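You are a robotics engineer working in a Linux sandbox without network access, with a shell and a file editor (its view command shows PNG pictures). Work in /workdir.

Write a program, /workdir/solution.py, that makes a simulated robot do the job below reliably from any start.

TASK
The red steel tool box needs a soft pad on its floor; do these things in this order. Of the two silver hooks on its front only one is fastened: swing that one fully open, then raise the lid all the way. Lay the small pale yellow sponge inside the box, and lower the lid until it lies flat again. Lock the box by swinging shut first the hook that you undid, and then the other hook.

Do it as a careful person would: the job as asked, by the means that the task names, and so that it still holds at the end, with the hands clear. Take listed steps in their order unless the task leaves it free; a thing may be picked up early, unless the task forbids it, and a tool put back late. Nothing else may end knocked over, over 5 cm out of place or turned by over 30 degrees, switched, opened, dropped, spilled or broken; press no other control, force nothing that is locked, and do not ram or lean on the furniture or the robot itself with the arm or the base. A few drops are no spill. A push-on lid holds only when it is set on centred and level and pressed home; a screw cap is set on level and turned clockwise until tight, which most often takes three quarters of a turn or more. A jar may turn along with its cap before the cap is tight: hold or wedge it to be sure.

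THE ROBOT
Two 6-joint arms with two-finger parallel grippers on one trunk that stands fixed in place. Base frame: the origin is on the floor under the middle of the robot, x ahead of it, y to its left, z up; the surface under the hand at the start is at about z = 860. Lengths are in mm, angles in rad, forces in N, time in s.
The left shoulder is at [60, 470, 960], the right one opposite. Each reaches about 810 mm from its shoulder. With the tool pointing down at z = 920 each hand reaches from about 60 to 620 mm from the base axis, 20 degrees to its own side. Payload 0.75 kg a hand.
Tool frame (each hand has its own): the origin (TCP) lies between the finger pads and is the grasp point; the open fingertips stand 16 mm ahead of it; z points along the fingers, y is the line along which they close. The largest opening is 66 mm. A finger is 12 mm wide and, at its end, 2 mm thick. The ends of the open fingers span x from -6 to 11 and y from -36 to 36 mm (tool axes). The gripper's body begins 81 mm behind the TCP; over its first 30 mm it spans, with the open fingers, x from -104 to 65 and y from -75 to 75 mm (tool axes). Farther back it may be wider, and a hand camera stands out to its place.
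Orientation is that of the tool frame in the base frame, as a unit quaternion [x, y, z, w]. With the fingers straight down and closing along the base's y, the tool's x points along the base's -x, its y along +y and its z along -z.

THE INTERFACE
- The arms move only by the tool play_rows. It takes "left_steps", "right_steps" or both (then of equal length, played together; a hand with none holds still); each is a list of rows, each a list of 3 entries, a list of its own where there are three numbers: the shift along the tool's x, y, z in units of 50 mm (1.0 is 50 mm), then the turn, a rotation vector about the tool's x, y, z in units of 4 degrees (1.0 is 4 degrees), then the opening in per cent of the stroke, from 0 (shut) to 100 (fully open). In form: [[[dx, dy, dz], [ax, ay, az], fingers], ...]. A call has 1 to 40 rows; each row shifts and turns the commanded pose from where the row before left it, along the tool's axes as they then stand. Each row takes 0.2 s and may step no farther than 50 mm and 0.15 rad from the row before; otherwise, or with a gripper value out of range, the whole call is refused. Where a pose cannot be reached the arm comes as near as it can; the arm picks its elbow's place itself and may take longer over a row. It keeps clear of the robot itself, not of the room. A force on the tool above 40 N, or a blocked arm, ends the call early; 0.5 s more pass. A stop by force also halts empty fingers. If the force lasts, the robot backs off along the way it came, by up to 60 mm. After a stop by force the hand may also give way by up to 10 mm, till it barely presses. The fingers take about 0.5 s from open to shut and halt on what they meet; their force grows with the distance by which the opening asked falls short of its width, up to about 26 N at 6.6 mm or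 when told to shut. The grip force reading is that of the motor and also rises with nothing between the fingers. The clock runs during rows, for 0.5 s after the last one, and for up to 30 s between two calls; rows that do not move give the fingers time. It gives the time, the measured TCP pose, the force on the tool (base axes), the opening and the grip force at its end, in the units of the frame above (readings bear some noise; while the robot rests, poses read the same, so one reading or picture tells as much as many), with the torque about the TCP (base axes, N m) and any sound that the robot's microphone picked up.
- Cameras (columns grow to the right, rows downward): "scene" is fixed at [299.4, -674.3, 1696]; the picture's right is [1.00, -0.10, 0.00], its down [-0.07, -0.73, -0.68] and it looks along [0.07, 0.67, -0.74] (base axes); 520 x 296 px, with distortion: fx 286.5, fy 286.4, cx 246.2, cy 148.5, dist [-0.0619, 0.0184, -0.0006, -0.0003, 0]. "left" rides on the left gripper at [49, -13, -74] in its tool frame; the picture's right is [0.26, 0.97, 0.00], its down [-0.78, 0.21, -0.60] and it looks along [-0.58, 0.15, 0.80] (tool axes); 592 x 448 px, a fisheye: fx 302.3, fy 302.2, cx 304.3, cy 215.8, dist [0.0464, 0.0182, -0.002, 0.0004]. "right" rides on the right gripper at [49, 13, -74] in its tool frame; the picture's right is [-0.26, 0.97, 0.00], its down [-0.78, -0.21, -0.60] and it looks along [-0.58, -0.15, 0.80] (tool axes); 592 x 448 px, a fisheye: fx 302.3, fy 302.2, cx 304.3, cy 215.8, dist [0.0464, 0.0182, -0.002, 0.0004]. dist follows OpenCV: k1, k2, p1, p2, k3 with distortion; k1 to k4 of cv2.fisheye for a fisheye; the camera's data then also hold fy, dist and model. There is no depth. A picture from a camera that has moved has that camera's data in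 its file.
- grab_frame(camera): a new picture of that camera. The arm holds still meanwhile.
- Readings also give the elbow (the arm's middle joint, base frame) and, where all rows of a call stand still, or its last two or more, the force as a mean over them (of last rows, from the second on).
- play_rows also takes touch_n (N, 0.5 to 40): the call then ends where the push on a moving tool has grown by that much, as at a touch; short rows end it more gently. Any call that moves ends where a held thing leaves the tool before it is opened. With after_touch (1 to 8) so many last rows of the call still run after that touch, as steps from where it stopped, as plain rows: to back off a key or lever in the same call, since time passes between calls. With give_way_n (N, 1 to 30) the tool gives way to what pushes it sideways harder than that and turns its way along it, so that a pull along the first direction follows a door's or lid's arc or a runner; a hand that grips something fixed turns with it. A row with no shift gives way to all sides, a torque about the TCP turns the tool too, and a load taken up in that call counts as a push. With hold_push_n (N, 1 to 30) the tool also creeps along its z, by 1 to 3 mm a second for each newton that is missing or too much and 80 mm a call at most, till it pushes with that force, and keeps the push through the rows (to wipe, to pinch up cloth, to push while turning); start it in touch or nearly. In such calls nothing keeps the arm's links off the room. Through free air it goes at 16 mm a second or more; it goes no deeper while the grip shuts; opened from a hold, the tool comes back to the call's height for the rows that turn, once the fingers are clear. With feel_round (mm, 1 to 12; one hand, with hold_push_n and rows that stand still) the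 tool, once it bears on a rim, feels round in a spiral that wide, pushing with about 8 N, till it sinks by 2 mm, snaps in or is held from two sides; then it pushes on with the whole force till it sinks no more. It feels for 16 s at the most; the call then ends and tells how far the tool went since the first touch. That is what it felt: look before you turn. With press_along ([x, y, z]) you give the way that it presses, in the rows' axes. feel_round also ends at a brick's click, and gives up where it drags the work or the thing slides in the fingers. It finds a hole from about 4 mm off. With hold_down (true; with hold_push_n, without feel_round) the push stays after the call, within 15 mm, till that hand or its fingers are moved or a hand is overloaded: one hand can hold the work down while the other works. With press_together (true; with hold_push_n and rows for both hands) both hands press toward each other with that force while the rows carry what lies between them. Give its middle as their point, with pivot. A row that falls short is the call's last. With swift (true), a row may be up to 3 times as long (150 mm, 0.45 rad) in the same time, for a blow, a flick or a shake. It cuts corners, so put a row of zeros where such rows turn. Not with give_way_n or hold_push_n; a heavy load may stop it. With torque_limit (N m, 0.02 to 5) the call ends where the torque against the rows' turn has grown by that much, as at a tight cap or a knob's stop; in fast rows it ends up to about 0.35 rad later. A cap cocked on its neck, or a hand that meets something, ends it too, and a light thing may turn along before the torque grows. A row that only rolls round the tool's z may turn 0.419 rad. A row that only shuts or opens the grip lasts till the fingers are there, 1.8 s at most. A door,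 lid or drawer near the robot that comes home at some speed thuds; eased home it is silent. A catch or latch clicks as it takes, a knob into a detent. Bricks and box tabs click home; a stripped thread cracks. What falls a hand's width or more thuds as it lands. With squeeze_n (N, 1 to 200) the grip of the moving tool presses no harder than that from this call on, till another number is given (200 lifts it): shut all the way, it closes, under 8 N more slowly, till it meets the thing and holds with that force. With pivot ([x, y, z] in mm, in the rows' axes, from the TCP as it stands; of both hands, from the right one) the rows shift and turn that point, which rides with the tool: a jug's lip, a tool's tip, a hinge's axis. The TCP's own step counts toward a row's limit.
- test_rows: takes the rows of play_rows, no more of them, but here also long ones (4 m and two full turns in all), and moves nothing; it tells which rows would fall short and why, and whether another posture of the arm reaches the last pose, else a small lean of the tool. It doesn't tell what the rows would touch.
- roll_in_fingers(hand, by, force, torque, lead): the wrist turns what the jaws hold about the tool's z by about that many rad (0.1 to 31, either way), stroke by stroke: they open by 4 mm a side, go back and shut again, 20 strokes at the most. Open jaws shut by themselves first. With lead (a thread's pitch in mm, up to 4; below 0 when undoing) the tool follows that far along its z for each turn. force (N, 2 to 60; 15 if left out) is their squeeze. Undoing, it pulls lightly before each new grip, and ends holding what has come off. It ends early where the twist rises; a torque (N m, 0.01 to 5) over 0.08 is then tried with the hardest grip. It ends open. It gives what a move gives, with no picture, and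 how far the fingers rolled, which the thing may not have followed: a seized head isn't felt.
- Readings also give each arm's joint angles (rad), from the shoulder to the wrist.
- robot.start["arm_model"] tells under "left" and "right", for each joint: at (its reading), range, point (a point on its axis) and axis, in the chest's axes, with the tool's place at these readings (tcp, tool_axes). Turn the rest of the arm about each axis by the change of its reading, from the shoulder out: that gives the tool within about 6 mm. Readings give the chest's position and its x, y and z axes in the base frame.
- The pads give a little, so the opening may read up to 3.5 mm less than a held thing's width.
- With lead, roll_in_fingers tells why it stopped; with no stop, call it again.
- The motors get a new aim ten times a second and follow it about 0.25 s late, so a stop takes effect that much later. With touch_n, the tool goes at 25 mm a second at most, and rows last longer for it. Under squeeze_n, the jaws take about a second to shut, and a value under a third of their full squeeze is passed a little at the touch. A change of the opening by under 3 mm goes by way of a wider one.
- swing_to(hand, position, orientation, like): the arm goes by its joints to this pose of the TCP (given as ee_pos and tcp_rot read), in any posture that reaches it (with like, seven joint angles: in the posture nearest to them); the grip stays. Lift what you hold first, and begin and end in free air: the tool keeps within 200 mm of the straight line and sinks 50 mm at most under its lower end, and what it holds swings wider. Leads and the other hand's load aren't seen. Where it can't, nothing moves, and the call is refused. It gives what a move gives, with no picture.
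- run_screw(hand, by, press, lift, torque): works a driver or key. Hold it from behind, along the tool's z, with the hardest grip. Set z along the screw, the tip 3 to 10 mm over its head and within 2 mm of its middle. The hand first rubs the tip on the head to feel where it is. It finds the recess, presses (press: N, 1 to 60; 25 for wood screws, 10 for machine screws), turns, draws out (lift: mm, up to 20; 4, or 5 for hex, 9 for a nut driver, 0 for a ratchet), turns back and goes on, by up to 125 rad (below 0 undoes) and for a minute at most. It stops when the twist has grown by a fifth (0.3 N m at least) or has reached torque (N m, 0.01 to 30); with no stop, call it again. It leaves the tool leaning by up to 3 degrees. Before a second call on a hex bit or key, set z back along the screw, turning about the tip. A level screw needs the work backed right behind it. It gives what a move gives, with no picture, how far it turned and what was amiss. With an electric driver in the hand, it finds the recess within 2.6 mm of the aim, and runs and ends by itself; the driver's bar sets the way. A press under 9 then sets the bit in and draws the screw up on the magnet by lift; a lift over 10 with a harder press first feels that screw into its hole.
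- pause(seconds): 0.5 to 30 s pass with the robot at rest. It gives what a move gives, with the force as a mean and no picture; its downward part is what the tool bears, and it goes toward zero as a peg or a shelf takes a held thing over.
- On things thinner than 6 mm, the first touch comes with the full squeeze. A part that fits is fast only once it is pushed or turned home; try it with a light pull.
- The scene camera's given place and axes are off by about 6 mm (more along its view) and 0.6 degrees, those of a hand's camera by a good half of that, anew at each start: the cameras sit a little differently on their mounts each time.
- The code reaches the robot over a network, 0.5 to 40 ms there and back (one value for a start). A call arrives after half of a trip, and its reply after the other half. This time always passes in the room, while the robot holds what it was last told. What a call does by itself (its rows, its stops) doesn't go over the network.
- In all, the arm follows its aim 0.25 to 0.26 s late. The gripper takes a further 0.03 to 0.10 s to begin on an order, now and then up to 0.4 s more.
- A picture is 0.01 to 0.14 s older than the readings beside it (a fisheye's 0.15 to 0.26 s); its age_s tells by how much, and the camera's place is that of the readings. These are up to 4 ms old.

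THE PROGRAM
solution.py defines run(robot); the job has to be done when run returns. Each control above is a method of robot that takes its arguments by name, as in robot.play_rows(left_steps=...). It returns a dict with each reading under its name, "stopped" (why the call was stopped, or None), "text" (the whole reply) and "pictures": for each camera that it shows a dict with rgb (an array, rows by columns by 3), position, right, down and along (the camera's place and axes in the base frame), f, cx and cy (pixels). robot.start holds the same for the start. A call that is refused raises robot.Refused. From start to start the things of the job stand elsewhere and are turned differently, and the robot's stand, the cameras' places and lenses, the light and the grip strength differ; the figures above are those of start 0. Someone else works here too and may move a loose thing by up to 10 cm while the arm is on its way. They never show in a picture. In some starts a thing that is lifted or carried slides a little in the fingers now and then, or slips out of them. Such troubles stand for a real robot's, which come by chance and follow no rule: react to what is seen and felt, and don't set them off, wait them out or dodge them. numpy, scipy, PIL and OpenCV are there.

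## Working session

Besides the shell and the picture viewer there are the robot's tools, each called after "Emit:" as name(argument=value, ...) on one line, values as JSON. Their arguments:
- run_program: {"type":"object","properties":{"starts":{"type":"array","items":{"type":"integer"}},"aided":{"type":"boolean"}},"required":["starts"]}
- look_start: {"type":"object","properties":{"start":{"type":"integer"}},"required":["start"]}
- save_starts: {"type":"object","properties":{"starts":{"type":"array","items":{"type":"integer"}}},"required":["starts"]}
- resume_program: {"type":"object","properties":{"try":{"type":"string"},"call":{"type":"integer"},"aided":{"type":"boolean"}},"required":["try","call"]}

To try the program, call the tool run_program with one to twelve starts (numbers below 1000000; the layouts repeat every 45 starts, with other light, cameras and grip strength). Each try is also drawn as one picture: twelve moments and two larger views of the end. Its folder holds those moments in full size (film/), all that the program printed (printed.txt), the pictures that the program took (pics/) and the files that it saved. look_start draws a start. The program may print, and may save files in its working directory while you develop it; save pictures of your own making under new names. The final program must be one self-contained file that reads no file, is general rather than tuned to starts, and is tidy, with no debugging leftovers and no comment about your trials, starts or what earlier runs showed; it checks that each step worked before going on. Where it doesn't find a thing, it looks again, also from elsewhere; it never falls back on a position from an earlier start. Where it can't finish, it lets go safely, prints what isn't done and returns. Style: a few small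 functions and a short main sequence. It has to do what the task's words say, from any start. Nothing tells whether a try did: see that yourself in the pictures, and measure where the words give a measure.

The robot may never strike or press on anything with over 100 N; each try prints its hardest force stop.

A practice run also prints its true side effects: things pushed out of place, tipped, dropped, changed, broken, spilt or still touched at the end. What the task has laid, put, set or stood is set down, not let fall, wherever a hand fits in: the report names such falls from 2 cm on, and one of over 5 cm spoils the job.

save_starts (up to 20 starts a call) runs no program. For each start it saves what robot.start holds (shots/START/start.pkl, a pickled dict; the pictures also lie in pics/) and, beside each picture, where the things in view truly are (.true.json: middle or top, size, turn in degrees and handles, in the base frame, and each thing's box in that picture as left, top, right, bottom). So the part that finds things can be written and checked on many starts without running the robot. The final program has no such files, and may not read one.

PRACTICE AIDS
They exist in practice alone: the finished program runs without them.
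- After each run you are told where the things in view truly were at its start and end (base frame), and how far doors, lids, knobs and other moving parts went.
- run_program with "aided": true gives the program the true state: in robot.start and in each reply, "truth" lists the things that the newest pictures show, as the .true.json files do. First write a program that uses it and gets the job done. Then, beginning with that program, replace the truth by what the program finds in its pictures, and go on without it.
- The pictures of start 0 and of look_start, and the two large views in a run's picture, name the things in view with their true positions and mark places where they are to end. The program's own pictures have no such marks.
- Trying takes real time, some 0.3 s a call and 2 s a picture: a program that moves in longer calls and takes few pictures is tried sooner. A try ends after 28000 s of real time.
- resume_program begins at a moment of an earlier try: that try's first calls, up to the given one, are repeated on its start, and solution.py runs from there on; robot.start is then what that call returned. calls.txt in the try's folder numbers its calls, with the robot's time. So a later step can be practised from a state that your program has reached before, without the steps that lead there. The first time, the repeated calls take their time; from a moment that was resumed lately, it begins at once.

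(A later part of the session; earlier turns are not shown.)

Emit:
run_program(starts=[9,11,34])

```text
start 9: the program ran to its end; ended at 133 s after 136 calls; force stops 0; side effects: none; picture: runs/008_start9/film.png
truly, at the start (base frame, mm): left tool box latch middle [699.0, -147.0, 974.0], turned to 0.0 degrees (shut 0.0, open 60.0); tool box lid middle [583.0, -40.0, 1017.0], turned to -0.0 degrees (shut 0.0, open 105.0); waxing sponge middle [450.0, -370.0, 874.0]; tool box middle [581.0, -40.0, 922.0], turned 94.0 degrees; right tool box latch middle [679.0, 116.0, 955.0], turned to 60.0 degrees (shut 0.0, open 60.0); drill chuck middle [628.0, -531.0, 1058.0], turned to 0.0 degrees (shut 0.0, open 360.0); drill direction switch middle [609.0, -629.0, 1024.0], slid to 5.0 (shut -5.0, open 5.0); drill trigger middle [617.0, -607.0, 1015.0], slid to -0.0 (shut 0.0, open 8.0); cordless drill middle [614.0, -629.0, 998.0], turned 82.0 degrees; drill battery release latch middle [622.0, -568.0, 886.0], turned to -0.0 degrees (shut 0.0, open 14.0); steel bench block middle [630.0, 470.0, 870.0], turned -97.0 degrees; drill battery middle [614.0, -624.0, 884.0], turned 82.0 degrees; wooden vee block middle [615.0, 330.0, 876.0], turned -86.0 degrees
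truly, at the end (base frame, mm): left tool box latch middle [699.0, -147.0, 974.0], turned to 0.0 degrees (shut 0.0, open 60.0); tool box lid middle [583.0, -40.0, 1017.0], turned to -0.0 degrees (shut 0.0, open 105.0); waxing sponge middle [450.0, -370.0, 874.0]; tool box middle [581.0, -40.0, 922.0], turned 94.0 degrees; right tool box latch middle [679.0, 116.0, 955.0], turned to 60.0 degrees (shut 0.0, open 60.0); drill chuck middle [628.0, -531.0, 1058.0], turned to 0.0 degrees (shut 0.0, open 360.0); drill direction switch middle [609.0, -629.0, 1024.0], slid to 5.0 (shut -5.0, open 5.0); drill trigger middle [617.0, -607.0, 1015.0], slid to -0.0 (shut 0.0, open 8.0); cordless drill middle [614.0, -629.0, 998.0], turned 82.0 degrees; drill battery release latch middle [622.0, -568.0, 886.0], turned to -0.0 degrees (shut 0.0, open 14.0); steel bench block middle [630.0, 470.0, 870.0], turned -97.0 degrees; drill battery middle [614.0, -624.0, 884.0], turned 82.0 degrees; wooden vee block middle [615.0, 330.0, 876.0], turned -86.0 degrees
truly, parts that move: left tool box latch turns from 0 (shut) to 60 (open) degrees: 0 at the start, 0 to 0 on the way, 0 at the end; tool box lid turns from 0 (shut) to 105 (open) degrees: -0 at the start, -0 to -0 on the way, -0 at the end; right tool box latch turns from 0 (shut) to 60 (open) degrees: 60 at the start, 60 to 60 on the way, 60 at the end; drill chuck turns from 0 (shut) to 360 (open) degrees: 0 at the start, 0 to 0 on the way, 0 at the end; drill direction switch slides from -5 (shut) to 5 (open) mm: 5 at the start, 5 to 5 on the way, 5 at the end; drill trigger slides from 0 (shut) to 8 (open) mm: -0 at the start, -0 to -0 on the way, -0 at the end; drill battery release latch turns from 0 (shut) to 14 (open)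 degrees: -0 at the start, -0 to -0 on the way, -0 at the end; broom head bristles turns from 0 (shut) to 28 (open) degrees: 0.1 at the start, 0.1 to 0.1 on the way, 0.1 at the end
right swing t 1.5 cmd [ 330. -250. 1150.] err [-1.8 -3.1 -5.7] [-0.89  0.91 -0.16] stop None q [0.703, -0.23, 0.0, 1.573, -0.042, 1.478, 0.693]
right swing t 18.6 cmd [ 480. -130. 1170.] err [ -1.1  -2.4 -10.1] [-0.84  1.44  0.05] stop None q [0.717, 0.185, 0.0, 1.168, -0.117, 1.072, 0.785]
right swing t 34.7 cmd [ 560. -200. 1200.] err [  6.1   5.6 -22.4] [-1.38  2.28 -0.02] stop None q [0.6, 0.115, 0.0, 1.489, -0.787, 0.424, 1.393]
right swing t 53.3 cmd [ 280. -420. 1000.] err [ 2.   1.5 -3.4] [-0.34  0.69 -0.11] stop None q [0.23, -0.403, 0.0, 2.185, -0.002, 1.374, 0.232]
right swing t 69.6 cmd [ 300. -470. 1160.] err [  3.4   1.8 -10.3] [0.11 1.83 0.34] stop None q [0.007, -0.319, 0.0, 1.599, 0.002, 1.895, 0.0]
left swing t 71.1 cmd [ 330.  250. 1150.] err [-1.5  3.2 -6.1] [ 0.92  1.23 -0.1 ] stop None q [0.7, -0.227, 0.0, 1.569, -0.035, 1.482, 0.684]
left swing t 86.1 cmd [ 480.  130. 1170.] err [ -3.4  -0.1 -10.7] [ 0.88  1.31 -0.13] stop None q [0.726, 0.183, 0.0, 1.171, -0.126, 1.07, 0.796]
left swing t 100.3 cmd [ 560.  200. 1200.] err [  6.7  -5.2 -23. ] [1.16 2.33 0.14] stop None q [0.599, 0.115, 0.0, 1.491, -0.794, 0.421, 1.405]
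left swing t 118.9 cmd [ 280.  420. 1000.] err [ 2.7 -0.7 -3.9] [0.34 0.46 0.34] stop None q [0.225, -0.403, 0.0, 2.187, -0.003, 1.367, 0.23]
left swing t 133.4 cmd [ 300.  470. 1160.] err [-0.7 -0.5 -4.6] [0.46 0.69 0.11] stop None q [0.009, -0.339, 0.0, 1.597, -0.009, 1.897, 0.007]

start 11: the program ran to its end; ended at 131 s after 138 calls; force stops 0; side effects: none; picture: runs/008_start11/film.png
truly, at the start (base frame, mm): left tool box latch middle [612.0, -144.0, 974.0], turned to 0.0 degrees (shut 0.0, open 60.0); tool box lid middle [523.0, -14.0, 1017.0], turned to -0.0 degrees (shut 0.0, open 105.0); waxing sponge middle [400.0, -320.0, 874.0]; tool box middle [521.0, -14.0, 922.0], turned 81.0 degrees; right tool box latch middle [652.0, 116.0, 955.0], turned to 60.0 degrees (shut 0.0, open 60.0); drill chuck middle [578.0, -481.0, 1058.0], turned to 0.0 degrees (shut 0.0, open 360.0); drill direction switch middle [559.0, -579.0, 1024.0], slid to 5.0 (shut -5.0, open 5.0); drill trigger middle [567.0, -557.0, 1015.0], slid to -0.0 (shut 0.0, open 8.0); cordless drill middle [564.0, -579.0, 998.0], turned 82.0 degrees; drill battery release latch middle [572.0, -518.0, 886.0], turned to -0.0 degrees (shut 0.0, open 14.0); drill battery middle [564.0, -574.0, 884.0], turned 82.0 degrees; wooden vee block middle [565.0, 380.0, 876.0], turned -86.0 degrees; steel bench block middle [580.0, 520.0, 870.0], turned -97.0 degrees
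truly, at the end (base frame, mm): left tool box latch middle [612.0, -144.0, 974.0], turned to 0.0 degrees (shut 0.0, open 60.0); tool box lid middle [523.0, -14.0, 1017.0], turned to -0.0 degrees (shut 0.0, open 105.0); waxing sponge middle [400.0, -320.0, 874.0]; tool box middle [521.0, -14.0, 922.0], turned 81.0 degrees; right tool box latch middle [652.0, 116.0, 955.0], turned to 60.0 degrees (shut 0.0, open 60.0); drill chuck middle [578.0, -481.0, 1058.0], turned to 0.0 degrees (shut 0.0, open 360.0); drill direction switch middle [559.0, -579.0, 1024.0], slid to 5.0 (shut -5.0, open 5.0); drill trigger middle [567.0, -557.0, 1015.0], slid to -0.0 (shut 0.0, open 8.0); cordless drill middle [564.0, -579.0, 998.0], turned 82.0 degrees; drill battery release latch middle [572.0, -518.0, 886.0], turned to -0.0 degrees (shut 0.0, open 14.0); drill battery middle [564.0, -574.0, 884.0], turned 82.0 degrees; wooden vee block middle [565.0, 380.0, 876.0], turned -86.0 degrees; steel bench block middle [580.0, 520.0, 870.0], turned -97.0 degrees
truly, parts that move: left tool box latch turns from 0 (shut) to 60 (open) degrees: 0 at the start, 0 to 0 on the way, 0 at the end; tool box lid turns from 0 (shut) to 105 (open) degrees: -0 at the start, -0 to -0 on the way, -0 at the end; right tool box latch turns from 0 (shut) to 60 (open) degrees: 60 at the start, 60 to 60 on the way, 60 at the end; drill chuck turns from 0 (shut) to 360 (open) degrees: 0 at the start, 0 to 0 on the way, 0 at the end; drill direction switch slides from -5 (shut) to 5 (open) mm: 5 at the start, 5 to 5 on the way, 5 at the end; drill trigger slides from 0 (shut) to 8 (open) mm: -0 at the start, -0 to -0 on the way, -0 at the end; drill battery release latch turns from 0 (shut) to 14 (open)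 degrees: -0 at the start, -0 to -0 on the way, -0 at the end; broom head bristles turns from 0 (shut) to 28 (open) degrees: 0.1 at the start, 0.1 to 0.1 on the way, 0.1 at the end
right swing t 1.5 cmd [ 330. -250. 1150.] err [-1.8 -2.7 -5.4] [-0.9   1.01 -0.03] stop None q [0.703, -0.229, 0.0, 1.569, -0.038, 1.482, 0.689]
right swing t 18.4 cmd [ 480. -130. 1170.] err [-2.4 -1.  -9.8] [-1.22  1.35  0.03] stop None q [0.724, 0.185, 0.0, 1.164, -0.127, 1.075, 0.792]
right swing t 33.2 cmd [ 560. -200. 1200.] err [  7.5   5.7 -22.8] [-1.39  2.43  0.02] stop None q [0.597, 0.119, 0.0, 1.484, -0.777, 0.422, 1.382]
right swing t 48.7 cmd [ 280. -420. 1000.] err [ 2.7  0.2 -4.4] [-0.23  0.46  0.11] stop None q [0.223, -0.403, 0.0, 2.189, -0.002, 1.367, 0.22]
right swing t 65.1 cmd [ 300. -470. 1160.] err [-1.1  0.5 -4.2] [-0.34  0.46 -0.23] stop None q [0.007, -0.342, 0.0, 1.599, -0.005, 1.895, 0.009]
left swing t 66.7 cmd [ 330.  250. 1150.] err [-1.6  2.7 -5.3] [0.77 0.8  0.15] stop None q [0.705, -0.229, 0.0, 1.571, -0.042, 1.477, 0.693]
left swing t 82.6 cmd [ 480.  130. 1170.] err [-1.7  2.2 -9.7] [ 0.86  1.58 -0.08] stop None q [0.717, 0.185, 0.0, 1.164, -0.117, 1.077, 0.787]
left swing t 98.0 cmd [ 560.  200. 1200.] err [  6.3  -5.7 -22.7] [1.27 2.49 0.16] stop None q [0.599, 0.115, 0.0, 1.487, -0.78, 0.424, 1.389]
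left swing t 114.5 cmd [ 280.  420. 1000.] err [ 2.3 -0.5 -3.5] [0.34 0.46 0.11] stop None q [0.227, -0.405, 0.0, 2.187, -0.005, 1.368, 0.229]
left swing t 130.6 cmd [ 300.  470. 1160.] err [-1.3 -0.3 -4.8] [0.23 0.46 0.23] stop None q [0.005, -0.342, 0.0, 1.6, -0.003, 1.894, 0.007]

start 34: the program ran to its end; ended at 134 s after 138 calls; force stops 0; side effects: none; picture: runs/008_start34/film.png
truly, at the start (base frame, mm): left tool box latch middle [645.0, -138.0, 974.0], turned to 0.0 degrees (shut 0.0, open 60.0); tool box lid middle [554.0, -9.0, 1017.0], turned to -0.0 degrees (shut 0.0, open 105.0); waxing sponge middle [450.0, -270.0, 874.0]; tool box middle [552.0, -9.0, 922.0], turned 82.0 degrees; right tool box latch middle [681.0, 122.0, 955.0], turned to 60.0 degrees (shut 0.0, open 60.0); drill direction switch middle [609.0, -529.0, 1024.0], slid to 5.0 (shut -5.0, open 5.0); drill chuck middle [628.0, -431.0, 1058.0], turned to 0.0 degrees (shut 0.0, open 360.0); drill trigger middle [617.0, -507.0, 1015.0], slid to -0.0 (shut 0.0, open 8.0); cordless drill middle [614.0, -529.0, 998.0], turned 82.0 degrees; drill battery middle [614.0, -524.0, 884.0], turned 82.0 degrees; drill battery release latch middle [622.0, -468.0, 886.0], turned to -0.0 degrees (shut 0.0, open 14.0); wooden vee block middle [615.0, 430.0, 876.0], turned -86.0 degrees; steel bench block middle [630.0, 570.0, 870.0], turned -97.0 degrees
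truly, at the end (base frame, mm): left tool box latch middle [645.0, -138.0, 974.0], turned to 0.0 degrees (shut 0.0, open 60.0); tool box lid middle [554.0, -9.0, 1017.0], turned to -0.0 degrees (shut 0.0, open 105.0); waxing sponge middle [450.0, -270.0, 874.0]; tool box middle [552.0, -9.0, 922.0], turned 82.0 degrees; right tool box latch middle [681.0, 122.0, 955.0], turned to 60.0 degrees (shut 0.0, open 60.0); drill direction switch middle [609.0, -529.0, 1024.0], slid to 5.0 (shut -5.0, open 5.0); drill chuck middle [628.0, -431.0, 1058.0], turned to 0.0 degrees (shut 0.0, open 360.0); drill trigger middle [617.0, -507.0, 1015.0], slid to -0.0 (shut 0.0, open 8.0); cordless drill middle [614.0, -529.0, 998.0], turned 82.0 degrees; drill battery middle [614.0, -524.0, 884.0], turned 82.0 degrees; drill battery release latch middle [622.0, -468.0, 886.0], turned to -0.0 degrees (shut 0.0, open 14.0); wooden vee block middle [615.0, 430.0, 876.0], turned -86.0 degrees
truly, parts that move: left tool box latch turns from 0 (shut) to 60 (open) degrees: 0 at the start, 0 to 0 on the way, 0 at the end; tool box lid turns from 0 (shut) to 105 (open) degrees: -0 at the start, -0 to -0 on the way, -0 at the end; right tool box latch turns from 0 (shut) to 60 (open) degrees: 60 at the start, 60 to 60 on the way, 60 at the end; drill direction switch slides from -5 (shut) to 5 (open) mm: 5 at the start, 5 to 5 on the way, 5 at the end; drill chuck turns from 0 (shut) to 360 (open) degrees: 0 at the start, 0 to 0 on the way, 0 at the end; drill trigger slides from 0 (shut) to 8 (open) mm: -0 at the start, -0 to -0 on the way, -0 at the end; drill battery release latch turns from 0 (shut) to 14 (open) degrees: -0 at the start, -0 to -0 on the way, -0 at the end
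right swing t 1.5 cmd [ 330. -250. 1150.] err [-1.8 -2.9 -5.6] [-1.    1.02 -0.16] stop None q [0.703, -0.229, 0.0, 1.571, -0.04, 1.48, 0.691]
right swing t 16.3 cmd [ 480. -130. 1170.] err [-1.2 -2.4 -9.4] [-0.97  1.47  0.02] stop None q [0.717, 0.187, 0.0, 1.162, -0.12, 1.079, 0.789]
right swing t 32.6 cmd [ 560. -200. 1200.] err [  7.7   3.4 -23.4] [-1.3   2.53 -0.31] stop None q [0.595, 0.115, 0.0, 1.489, -0.782, 0.424, 1.391]
right swing t 50.6 cmd [ 280. -420. 1000.] err [ 2.   0.3 -4.2] [-0.46  0.57 -0.11] stop None q [0.229, -0.403, 0.0, 2.189, -0.007, 1.37, 0.23]
right swing t 66.3 cmd [ 300. -470. 1160.] err [-1.2  1.5 -4.5] [0.23 0.69 0.  ] stop None q [0.002, -0.34, 0.0, 1.599, 0.003, 1.897, 0.002]
left swing t 67.8 cmd [ 330.  250. 1150.] err [-1.6  3.1 -5.4] [0.9  0.9  0.04] stop None q [0.703, -0.229, 0.0, 1.571, -0.042, 1.48, 0.689]
left swing t 84.5 cmd [ 480.  130. 1170.] err [-2.1  0.1 -9.8] [ 1.23  1.19 -0.11] stop None q [0.726, 0.188, 0.0, 1.161, -0.131, 1.077, 0.792]
left swing t 101.0 cmd [ 560.  200. 1200.] err [  6.7  -5.2 -22.4] [1.38 2.28 0.02] stop None q [0.597, 0.115, 0.0, 1.487, -0.78, 0.421, 1.386]
left swing t 117.5 cmd [ 280.  420. 1000.] err [ 2.  -0.2 -3.5] [0.57 0.69 0.11] stop None q [0.229, -0.401, 0.0, 2.185, -0.007, 1.374, 0.232]
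left swing t 134.3 cmd [ 300.  470. 1160.] err [-1.3 -0.9 -4.1] [-0.34  0.69  0.23] stop None q [-0.002, -0.34, 0.0, 1.597, 0.005, 1.899, 0.003]
```

```bash
cd /workdir; ls; cat dev/base.py; cat dev/geo.py
```

```text
dev
pics
runs
sheet.py
shots
solution.py
start0
tab.py
tab2.py
import numpy as np, cv2, pickle, time
from scipy.spatial.transform import Rotation as Rot, Slerp
np.set_printoptions(precision=2, suppress=True, linewidth=200)
def pose(R, p):
    T = np.eye(4); T[:3,:3] = R; T[:3,3] = p; return T
def unit(v):
    v = np.asarray(v, float); return v/np.linalg.norm(v)
def frame(z, x):
    z = unit(z); x = unit(np.asarray(x,float) - z*np.dot(x, z)); return np.column_stack([x, np.cross(z, x), z])
def read_pose(r, h):
    return pose(Rot.from_quat(r[h+'_tcp_rot']).as_matrix(), r[h+'_ee_pos'])
def diff(A,B):
    return B[:3,3]-A[:3,3], np.degrees(Rot.from_matrix(B[:3,:3]@A[:3,:3].T).as_rotvec())
LOG=[]
class Arm:
    def __init__(s, robot, h):
        s.robot=robot; s.h=h; s.last=robot.start; s.cmd=read_pose(robot.start,h); s.grip=100
    def rows(s, poses, step=30, turn=0.12):
        rows=[]; A=s.cmd
        for B in poses:
            d=np.linalg.norm(B[:3,3]-A[:3,3]); rv=Rot.from_matrix(A[:3,:3].T@B[:3,:3]).as_rotvec()
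            n=max(1,int(np.ceil(max(d/step,np.linalg.norm(rv)/turn))))
            P=A
            for i in range(1,n+1):
                Q=pose(A[:3,:3]@Rot.from_rotvec(rv*i/n).as_matrix(), A[:3,3]+(B[:3,3]-A[:3,3])*i/n)
                rows.append([list(map(float,P[:3,:3].T@(Q[:3,3]-P[:3,3])/50)), list(map(float,np.degrees(rv/n)/4)), float(s.grip)]); P=Q
            A=B
        return rows
    def go(s, poses, grip=None, step=30, turn=0.12, say=True, **kw):
        if isinstance(poses,np.ndarray): poses=[poses]
        if grip is not None: s.grip=grip
        rows=s.rows(poses,step,turn)
        for i in range(0,len(rows),40):
            r=s.robot.play_rows(**{s.h+'_steps':rows[i:i+40]},**kw); s.last=r
            if r['stopped']: break
        s.cmd=poses[-1].copy()
        M=read_pose(r,s.h)
        if say: print(s.h,'t',r['clock'],'cmd',s.cmd[:3,3],'err',*diff(s.cmd,M),'F',r[s.h+'_ft_force'],'w',r[s.h+'_gripper_width'],r[s.h+'_finger_force'],'stop',r['stopped'],'q',r[s.h+'_joint angles'],r.get('sound',''),list(r.get('pictures',{})))
        if r["stopped"]: s.cmd=M
        return r
    def swing(s,T,like=None):
        kw={} if like is None else {'like':list(map(float,like))}
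        r=s.robot.swing_to(hand=s.h,position=list(map(float,T[:3,3])),orientation=list(map(float,Rot.from_matrix(T[:3,:3]).as_quat())),**kw)
        s.cmd=T.copy(); s.last=r
        print(s.h,'swing t',r['clock'],'cmd',s.cmd[:3,3],'err',*diff(s.cmd,read_pose(r,s.h)),'stop',r['stopped'],'q',r[s.h+'_joint angles'])
        return r
def snap(robot,cam,tag=''):
    r=robot.grab_frame(camera=cam); LOG.append((tag,cam,r)); 
    with open('log.pkl','wb') as f: pickle.dump(LOG,f)
    return r
def truth(r):
    t=r['truth']; t=t['things'] if isinstance(t,dict) else t
    return {x['name']:x for x in t}
def box_true(r):
    T=truth(r); L=T['left tool box latch'];R=T['right tool box latch']
    u=unit(np.array(R['pivot'])-np.array(L['pivot'])); c=np.array(T['tool box']['centre']); c[2]=860
    return pose(frame([0,0,1],u),c-2*np.cross([0,0,1],u))
def ik(T,h):
    sg=1 if h=='right' else -1
    z=T[:3,2]; W=T[:3,3]-199.7*z-np.array([60,-470*sg,960])
    a=np.arctan2(W[1],W[0]); r=np.hypot(W[0],W[1]); D=np.linalg.norm(W)
    c=(D*D-305.9**2-300**2)/(2*305.9*300)
    e=np.arccos(np.clip(c,-1,1)); u=np.arctan2(r,W[2])-np.arctan2(300*np.sin(e),305.9+300*np.cos(e)); f=u+e
    fw=np.array([np.sin(f)*np.cos(a),np.sin(f)*np.sin(a),np.cos(f)]); l=np.array([-np.sin(a),np.cos(a),0]); d=np.cross(l,fw)
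    q5=np.arccos(np.clip(z@fw,-1,1)); q4=np.arctan2(z@l,z@d); y0=np.cos(q4)*l-np.sin(q4)*d
    q6=np.arctan2(np.cross(y0,T[:3,1])@z,y0@T[:3,1])
    return np.array([sg*a,u-0.1974,0,e+0.1974,sg*q4,q5,sg*q6]),D
def state(r):
    T=truth(r); return {k:(v.get('now') if 'now' in v else (v['centre'],v.get('yaw'),v.get('tilt'))) for k,v in T.items() if 'tool box' in k}
import itertools
import numpy as np, cv2
from scipy.ndimage import map_coordinates
from scipy.spatial import ConvexHull
from scipy.spatial.transform import Rotation as Rot

def pose(R=np.eye(3), p=(0, 0, 0)):
    T = np.eye(4); T[:3, :3], T[:3, 3] = R, p
    return T
def turn(*degrees): return Rot.from_rotvec(degrees, degrees=True).as_matrix()
def apply(T, P): return np.asarray(P, float) @ T[:3, :3].T + T[:3, 3]
def unit(v):
    v = np.asarray(v, float); return v / (np.linalg.norm(v, axis=-1, keepdims=True) + 1e-12)
inv = np.linalg.inv

class Solid:
    def __init__(self, points, colour):
        hull = ConvexHull(points)
        self.points, self.colour = hull.points[hull.vertices], colour
        self.planes = np.unique(hull.equations.round(5), axis=0)
    def depth(self, P):
        return (P @ self.planes[:, :3].T + self.planes[:, 3]).max(-1)
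    def ray_hits(self, eye, rays):
        gap = self.planes[:, :3] @ eye + self.planes[:, 3]
        slope = rays @ self.planes[:, :3].T
        t = -gap / np.where(np.abs(slope) < 1e-9, 1e-9, slope)
        enter = np.where(slope < 0, t, 0).max(1)
        return np.where(enter < np.where(slope >= 0, t, np.inf).min(1), enter, np.inf)
    def outline(self, eye, spacing):
        gaps = self.planes[:, :3] @ eye + self.planes[:, 3]
        n = -self.planes[gaps.argmax(), :3]
        if gaps.max() < 1: return np.zeros((0,3)), np.zeros((0,3))
        a = unit(np.cross(n, [0.3, 0.5, 0.8])); V = self.points - eye
        ring = self.points[ConvexHull(V @ np.column_stack([a, np.cross(n, a)]) / (V @ n)[:, None]).vertices]
        P, D = [], []
        for p, q in zip(ring, np.roll(ring, -1, 0)):
            k = int(np.linalg.norm(q - p) / spacing + 0.7)
            P += [p + (q - p) * (i + 0.5) / k for i in range(k)]; D += [unit(q - p)] * k
        return np.reshape(P, (-1, 3)), np.reshape(D, (-1, 3))

def block(x, y, z, colour, radius=0):
    pts = []
    for corner in itertools.product((0, 1), repeat=3):
        sign = np.array(corner) * 2 - 1
        centre = np.array([x[corner[0]], y[corner[1]], z[corner[2]]]) - radius * sign
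        pts += [centre + radius * sign * unit(d) for d in itertools.product((0, 1), repeat=3) if any(d)]
    return Solid(np.array(pts), colour)
def rod(a, b, radius, colour):
    u = unit(np.cross(np.subtract(b, a), [0.3, 0.5, 0.8])); v = np.cross(unit(np.subtract(b, a)), u)
    ring = [radius * (u * np.cos(t) + v * np.sin(t)) for t in np.arange(12) * np.pi / 6]
    return Solid(np.array([np.add(e, r) for e in (a, b) for r in ring]), colour)

def project(pic, P):
    k = pic['dist']
    if pic['model'] == 'fisheye':
        r = np.hypot(P[..., 0], P[..., 1]) + 1e-9
        t = np.arctan2(r, P[..., 2])
        xy = P[..., :2] * (t * np.polyval([*k[::-1], 1], t * t) / r)[..., None]
    else:
        xy = P[..., :2] / np.maximum(P[..., 2:], 1)
        r2 = np.minimum((xy ** 2).sum(-1, keepdims=True), 2)
        xy = xy * (1 + r2 * (k[0] + r2 * k[1]))
    return xy * [pic['f'], pic['fy']] + [pic['cx'], pic['cy']]
def rays_of(pic, uv):
    xy = (np.asarray(uv,float) - [pic['cx'], pic['cy']]) / [pic['f'], pic['fy']]
    r = np.linalg.norm(xy, axis=-1, keepdims=True) + 1e-9
    fisheye = pic['model'] == 'fisheye'
    k, t = pic['dist'][:4 if fisheye else 2], r
    for _ in range(6): t = r / np.polyval([*k[::-1], 1], t * t)
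    t = t if fisheye else np.arctan(t)
    return np.concatenate([xy / r * np.sin(t), np.cos(t)], -1)
def cam_pose(pic):
    return pose(Rot.from_matrix(np.column_stack([pic['right'],pic['down'],pic['along']])).as_matrix(),pic['position'])
def redness(rgb):
    R,G,B = cv2.split(cv2.GaussianBlur(rgb.astype(np.float32),(0,0),0.7))
    return (R-G-np.abs(G-B))/(R+20)
```

```bash
cd /workdir; cat dev/fit0.py; cat dev/fingerfit.py; cat dev/e4.py; cat dev/mk.sh; ls runs
```

```text
import sys; sys.path.insert(0,'/workdir'); sys.path.insert(0,'/workdir/dev')
import pickle
from base import box_true, read_pose, truth
from sheet import sheet
from geo import *
np.set_printoptions(precision=2, suppress=True, linewidth=200)
G0=dict(H=167,r=7,dr=12,y0=-109,y1=-103.2,pz=55.8,pr=5.9,py=-115.2,pt=1.8,sr=3.3,ty=-124.8,tx0=7.5,tx1=11,tz0=44,tz1=63.2,ax0=5.6,ax1=13,nx=-12,nz0=60.6,nz1=68.4,hz=200.5,hr=4.3,hx=60,hy=0,L=200,W=100,z0=0,rl=5.5,Ll=200,Wl=100)
def model(**k):
    g=dict(G0); g.update(k); g=type('g',(),g)
    body=[block((-g.L,g.L),(-g.W,g.W),(g.z0,125),'red',g.r)]
    lid=[block((-g.Ll,g.Ll),(-g.Wl,g.Wl),(115,g.H),'red',g.rl),rod((-g.hx+12,g.hy,g.hz),(g.hx-12,g.hy,g.hz),g.hr,'metal')]+[block((x-13,x+13),(-9,9),(g.H,g.hz+9),'any') for x in (-g.hx,g.hx)]
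    for x in (-120,120): lid+=[rod((x,g.py,85+g.pz),(x,g.py+g.pt,85+g.pz),g.pr,'metal'),rod((x,g.py+1,85+g.pz),(x,-100,85+g.pz),g.sr,'metal')]
    hook=[rod((0,g.y0,0),(0,g.y1,0),g.dr,'metal'),block((g.ax0,g.ax1),(g.y0,g.y1),(0,g.nz1-1),'metal'),block((g.nx,g.ax1),(g.y0,g.y1),(g.nz0,g.nz1),'metal'),block((g.tx0,g.tx1),(g.ty,g.y0),(g.tz0,g.tz1),'metal')]
    return body,lid,hook
FINGER=[Solid(np.array([[x,s*y,z] for x,y,z in [(-2,-1.5,17),(11,-1.5,17),(11,3,17),(-2,3,17),(-28,0,-60),(-28,32,-60),(-10,-1,-10)]+[(19,-1,-25),(19,19,-25),(25,0,-60),(25,32,-60)]],float),'any') for s in (1,-1)]
ROOT=[Solid(np.array([[x,s*y,z] for x,z in [(18,-33),(26,-42),(31,-50),(31,-58),(26,-85),(-25,-85),(-22,-40)] for y in (0,34)],float),'any') for s in (1,-1)]
def parts(m,lid,hooks):
    L=pose(p=(0,102,120))@pose(turn(-lid,0,0))@pose(p=(0,-102,-120))
    return [(s,np.eye(4)) for s in m[0]]+[(s,L) for s in m[1]]+[(s,pose(turn(0,a,0),(x,0,85))) for x,a in zip((-120,120),hooks) for s in m[2]]
def colours(scene,rays):
    t=np.array([s.ray_hits(inv(T)[:3,3],rays@T[:3,:3]) for s,T in scene])
    return np.where(np.isfinite(t.min(0)),t.argmin(0),-1)
def edges(pic,T,pp,fingers,coarse=False):
    scene=[(s,T@A) for s,A in pp if not coarse or s.colour=='red']; n=len(scene); scene+=fingers
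    P=[];D=[];I=[];C=[]
    for i,(s,A) in enumerate(scene[:n]):
        if s.colour=='any': continue
        p,d=s.outline(inv(A)[:3,3],6 if s.colour=='red' else 2)
        P.append(apply(A,p));D.append(d@A[:3,:3].T);I+=[i]*len(p)
    P=np.concatenate(P);D=np.concatenate(D);I=np.array(I)
    uv=project(pic,P); t=unit(project(pic,P+D*.1)-uv); N=np.stack([t[:,1],-t[:,0]],1)
    h,w=pic['rgb'].shape[:2]; ok=(uv>4).all(1)&(uv<[w-5,h-5]).all(1)&(P[:,2]>10)
    P,uv,N,I=P[ok],uv[ok],N[ok],I[ok]
    col=np.array([s.colour for s,_ in scene]+['none'])
    a=colours(scene,rays_of(pic,uv-0.3*N)); ins=col[colours(scene,rays_of(pic,uv-2*N))]; out=col[colours(scene,rays_of(pic,uv+2*N))]; out2=col[colours(scene,rays_of(pic,uv+0.3*N))]
    red=col[I]=='red'
    ok=(a==I)&np.where(red,(ins=='red')&(out=='none')&(out2=='none'),(ins=='metal')&(out=='red')&(out2=='red'))
    edges.I=I[ok]
    return P[ok],uv[ok],(N*np.where(red,1,-1)[:,None])[ok],red[ok]
def measure(imgs,uv,N,reach):
    img,chroma=imgs
    s=np.arange(-reach-2,reach+2.1,0.5); Q=uv[:,None]+s[None,:,None]*N[:,None]
    v=map_coordinates(img,[Q[...,1],Q[...,0]],order=1,mode='nearest')
    d=v[:,:-6]-v[:,6:]; s=s[3:-3]
    k=np.argmax(np.minimum(d,0.3)*(1-0.5*(s/reach)**2)+0.2*d,1); i=np.arange(len(k))
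    c=map_coordinates(chroma,[Q[...,1],Q[...,0]],order=1,mode='nearest'); c=c[:,2:-4]-c[:,4:-2]
    win=np.clip(k[:,None]+np.arange(-4,5),0,len(s)-1); ww=np.maximum(c[i[:,None],win],1e-3)**2
    return (s[win]*ww).sum(1)/ww.sum(1), d[i,k]>0.12
def fit(pic,T0,pp,fingers,centre,reaches=(50,30,15,8,5,3,3),sig=(10,10,10,4,4,4)):
    img=pic.get('imgs') or pic.setdefault('imgs',(redness(pic['rgb']),pic['rgb'][...,0].astype(np.float32)-pic['rgb'][...,1])); x=np.zeros(6); sig=np.array(sig,float)
    M=lambda x: pose(turn(*x[3:]),centre+x[:3])@pose(p=-centre)
    for reach in reaches:
        P,uv,N,red=edges(pic,M(x)@T0,pp,fingers,reach>10)
        off,ok=measure(img,uv,N,reach); P0=apply(inv(M(x)),P); goal=uv+N*off[:,None]
        res=lambda x: ((project(pic,apply(M(x),P0))-goal)*N).sum(1)
        for _ in range(4):
            r=res(x); J=np.column_stack([(res(x+e*.01)-r)/.01 for e in np.eye(6)]); c=max(reach/4,0.8)
            w=ok/(1+(r/c)**2)/(3*c)**2
            H=J.T@(J*w[:,None])+np.diag(sig**-2); x=x-np.linalg.solve(H,J.T@(r*w)+x/sig**2)
    r=res(x)
    return M(x)@T0,dict(P=P,uv=uv,goal=goal,ok=ok,r=r,red=red,x=x,cov=inv(H),N=N)
def mount(h,off=(0,0,0)):
    sg=1 if h=='right' else -1
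    return pose(Rot.from_matrix([[-0.256*sg,-0.7753,-0.5773],[0.9667,-0.2055*sg,-0.1527*sg],[0,-0.5971,0.8022]]).as_matrix(),np.array([49,13*sg,-74])+off)
def fingers_of(C,w): return [(F[i],inv(C)@pose(p=(0,s*w/2,0))) for F in (FINGER,ROOT) for i,s in enumerate((1,-1))]
def show(pic,f,scale=1):
    im=cv2.resize(pic['rgb'][...,::-1].copy(),None,fx=scale,fy=scale,interpolation=cv2.INTER_CUBIC)
    for u,ok,r in zip(f['uv'],f['ok'],f['r']): cv2.circle(im,tuple(int(round(((c+.5)*scale-.5)*16)) for c in u),12,(0,255,0) if ok and abs(r)<1.5 else (255,0,0),-1,cv2.LINE_AA,4)
    return im
if __name__=='__main__':
    log=pickle.load(open('runs/005_start0/log.pkl','rb')); B=box_true(log[0][2])
    OFF={'left':np.array([-0.29,-1.23,-2.04]),'right':np.array([-0.98,1.88,-1.47])}
    from geo import cam_pose
    ims=[];out=[]
    pp=parts(model(),0,(0,60))
    for i,(tag,h,r) in enumerate(log[:17]):
        pic=r['pictures'][h]; C=mount(h,OFF[h]); tool=cam_pose(pic)@inv(mount(h))
        T,f=fit(pic,inv(tool@C)@B,pp,fingers_of(C,0 if i==9 else 66),inv(C)[:3,3])
        true=B@inv(T)@inv(C); out.append((i,h,pic,T))
        print(i,h,true[:3,3]-tool[:3,3],Rot.from_matrix(tool[:3,:3].T@true[:3,:3]).as_rotvec(degrees=True),np.median(np.abs(f['r'][f['red']])).round(2),np.median(np.abs(f['r'][~f['red']])).round(2),np.sqrt(np.diag(f['cov'])))
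        if i in (0,2,3,5,9,15): ims.append(show(pic,f))
    sheet(ims,'/tmp/a.png',3,1); pickle.dump(out,open('/tmp/fits.pkl','wb'))
import sys; sys.path.insert(0,'/workdir/dev')
from vis0 import *
from scipy.optimize import least_squares
from scipy.ndimage import map_coordinates
def mount(h):
    sg=1 if h=='right' else -1
    M=pose(np.column_stack([[-0.26*sg,0.97,0],[-0.78,-0.21*sg,-0.6],[-0.58,-0.15*sg,0.8]]),[49,13*sg,-74]); M[:3,:3]=Rot.from_matrix(M[:3,:3]).as_matrix(); return M
def segs(g,w):
    out=[]
    for s in (1,-1):
        h=w/2
        A0=[g[0],s*(h+g[1]),g[2]];B0=[g[3],s*(h+g[1]),g[2]];A1=[g[4],s*(h+g[5]),-35]
        C0=[g[6],s*(h+g[7]),14];C1=[g[8],s*(h+g[9]),-20]
        out+=[(A0,A1,14,s),(A0,B0,4,s),(C0,C1,14,s)]
    return out
def pts(g,w):
    P=[];D=[];I=[]
    for a,b,n,s in segs(g,w):
        a=np.array(a);b=np.array(b);t=np.linspace(0.25,0.75,n) if n==4 else np.linspace(0.05,1,n)
        P+=list(a+t[:,None]*(b-a));D+=[unit(b-a)]*n;I+=list(np.column_stack([np.full(n,3.),np.full(n,s*(w/2+1)),np.minimum((a+t[:,None]*(b-a))[:,2]-3,12)]))
    return np.array(P),np.array(D),np.array(I)
def camT(M,x): return np.linalg.inv(pose(Rot.from_rotvec(np.radians(x[3:])).as_matrix()@M[:3,:3],M[:3,3]+x[:3]))
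def measure(pic,img,T,g,w,reach):
    P,D,I=pts(g,w); uv=project(pic,apply(T,P)); t=project(pic,apply(T,P+D*.1))-uv
    n=np.stack([t[:,1],-t[:,0]],1);n/=np.linalg.norm(n,axis=1)[:,None]
    n*=np.sign(((uv-project(pic,apply(T,I)))*n).sum(1))[:,None]
    s=np.arange(-reach-3,reach+3.1,0.5); Q=uv[:,None]+s[None,:,None]*n[:,None]
    v=map_coordinates(img,[Q[...,1],Q[...,0]],order=1,mode='nearest')
    d=(v[:,6:]-v[:,:-6])/(v[:,:-6]+25); d0=v[:,6:]-v[:,:-6]; s=s[3:-3]
    k=np.argmax(d[:,3:-3],1)+3; i=np.arange(len(k))
    win=k[:,None]+np.arange(-3,4); ww=np.maximum(d0[i[:,None],win],1e-3)**2
    off=(s[win]*ww).sum(1)/ww.sum(1)
    return uv+n*off[:,None],n,d[i,k]>0.35
data=[]
for s in range(50):
    st=pickle.load(open(f'shots/{s}/start.pkl','rb'))
    for h in ('left','right'):
        pic=st['pictures'][h]; data.append((pic,cv2.GaussianBlur(pic['rgb'].astype(np.float32).mean(2),(0,0),0.6),mount(h),66.,(s,h),np.linalg.inv(read_pose(st,h))@cam_pose(pic)))
log=pickle.load(open('runs/006_start0/log.pkl','rb'))
for i,w in ((2,46.2),(3,46.2),(4,26.4),(5,26.4)):
    t,h,r=log[i];pic=r['pictures'][h]; data.append((pic,cv2.GaussianBlur(pic['rgb'].astype(np.float32).mean(2),(0,0),0.6),mount(h),w,(0,h),None))
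g=np.array([-2.5,0,16,7.5,-12,1,8,2.5,16,13.]); X={d[4]:np.zeros(6) for d in data}
sig=np.array([4,4,4,.3,.3,.3])
for it,reach in enumerate((25,15,8,5,3,3,3,3)):
    ms=[measure(pic,img,camT(M,X[k]),g,w,reach) for pic,img,M,w,k,_ in data]
    def res(d,m,g,x): return ((project(d[0],apply(camT(d[2],x),pts(g,d[3])[0]))-m[0])*m[1]).sum(1)*m[2]
    # joint Gauss-Newton
    keys=list(X); N=10+6*len(keys)
    for gn in range(3):
        H=np.zeros((N,N));b=np.zeros(N);al=[]
        for d,m in zip(data,ms):
            j=10+6*keys.index(d[4]); x=X[d[4]]; r=res(d,m,g,x); al+=list(r[m[2]])
            J=np.column_stack([(res(d,m,g+e*.01,x)-r)/.01 for e in np.eye(10)]+[(res(d,m,g,x+e*.01)-r)/.01 for e in np.eye(6)])
            wt=1/(1+(r/(reach/5))**2)/4; idx=list(range(10))+list(range(j,j+6))
            H[np.ix_(idx,idx)]+=J.T@(J*wt[:,None]); b[idx]+=J.T@(r*wt)
        for i,k in enumerate(keys):
            j=10+6*i; H[j:j+6,j:j+6]+=np.diag(1/sig**2); b[j:j+6]+=X[k]/sig**2
        H[:10,:10]+=np.eye(10)*(0.3 if it>1 else 1e4)
        dx=-np.linalg.solve(H,b); g=g+dx[:10]
        for i,k in enumerate(keys): X[k]=X[k]+dx[10+6*i:16+6*i]
    print(g,np.median(np.abs(al)))
A=np.array(list(X.values())); print(A.mean(0),A.std(0),np.abs(A).max(0)); print(X[(0,'left')],X[(0,'right')])
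G=np.array([d[5][:3,3]-d[2][:3,3] for d in data[:100]]); print('given-nominal',G.mean(0),G.std(0),[np.corrcoef(G[:,i],A[:,i])[0,1] for i in range(3)])
for h in (0,1): print(np.mean([d[5] for d in data[h:100:2]],0).round(4).tolist())
ims=[draw(d[0],camT(d[2],X[d[4]]),[(a,b) for a,b,_,_ in segs(g,d[3])]) for d in data[3:100:17]]
sheet(ims,'/tmp/a.png',3,0.8)
def run(robot):
    rng=np.random.default_rng(int(robot.start['pictures']['scene']['position'][0]*10)%1000)
    D=[]
    for h in ('right','left'):
        A=Arm(robot,h); sg=1 if h=='right' else -1
        for p,z in (([330,-250,1150],[0.3,0.2,-1]),([480,-130,1170],[0.8,0.5,-1]),([560,-200,1200],[1,0.3,-0.3]),([280,-420,1000],[0,0,-1])):
            T=pose(frame(np.array(z)*[1,sg,1],[-1,0,-0.2]),np.array(p)*[1,sg,1])
            r=A.swing(T); D.append((h,A.cmd.copy(),r,'swing'))
            for k in range(16):
                s=rng.choice([3,8,25])
                Q=pose(Rot.from_rotvec(rng.normal(size=3)*s*0.002).as_matrix()@A.cmd[:3,:3],A.cmd[:3,3]+rng.normal(size=3)*s*0.6+0.15*(T[:3,3]-A.cmd[:3,3]))
                q,d=ik(Q,h)
                if d>590 or q[5]>2.1: continue
                r=A.go(Q,step=8,say=False); D.append((h,A.cmd.copy(),r,'go'))
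        A.swing(pose(frame([0,0,-1],[-1,0,0]),[300,-470*sg,1160]))
    pickle.dump(D,open('fr.pkl','wb'))
cd /workdir; (cat dev/base.py dev/geo.py; sed -n '/^G0=/,/^if __name__/p' dev/fit0.py | head -n -1; cat dev/$1) > solution.py
002_start1
005_start0
006_start0
007_start1
008_start11
008_start34
008_start9
```

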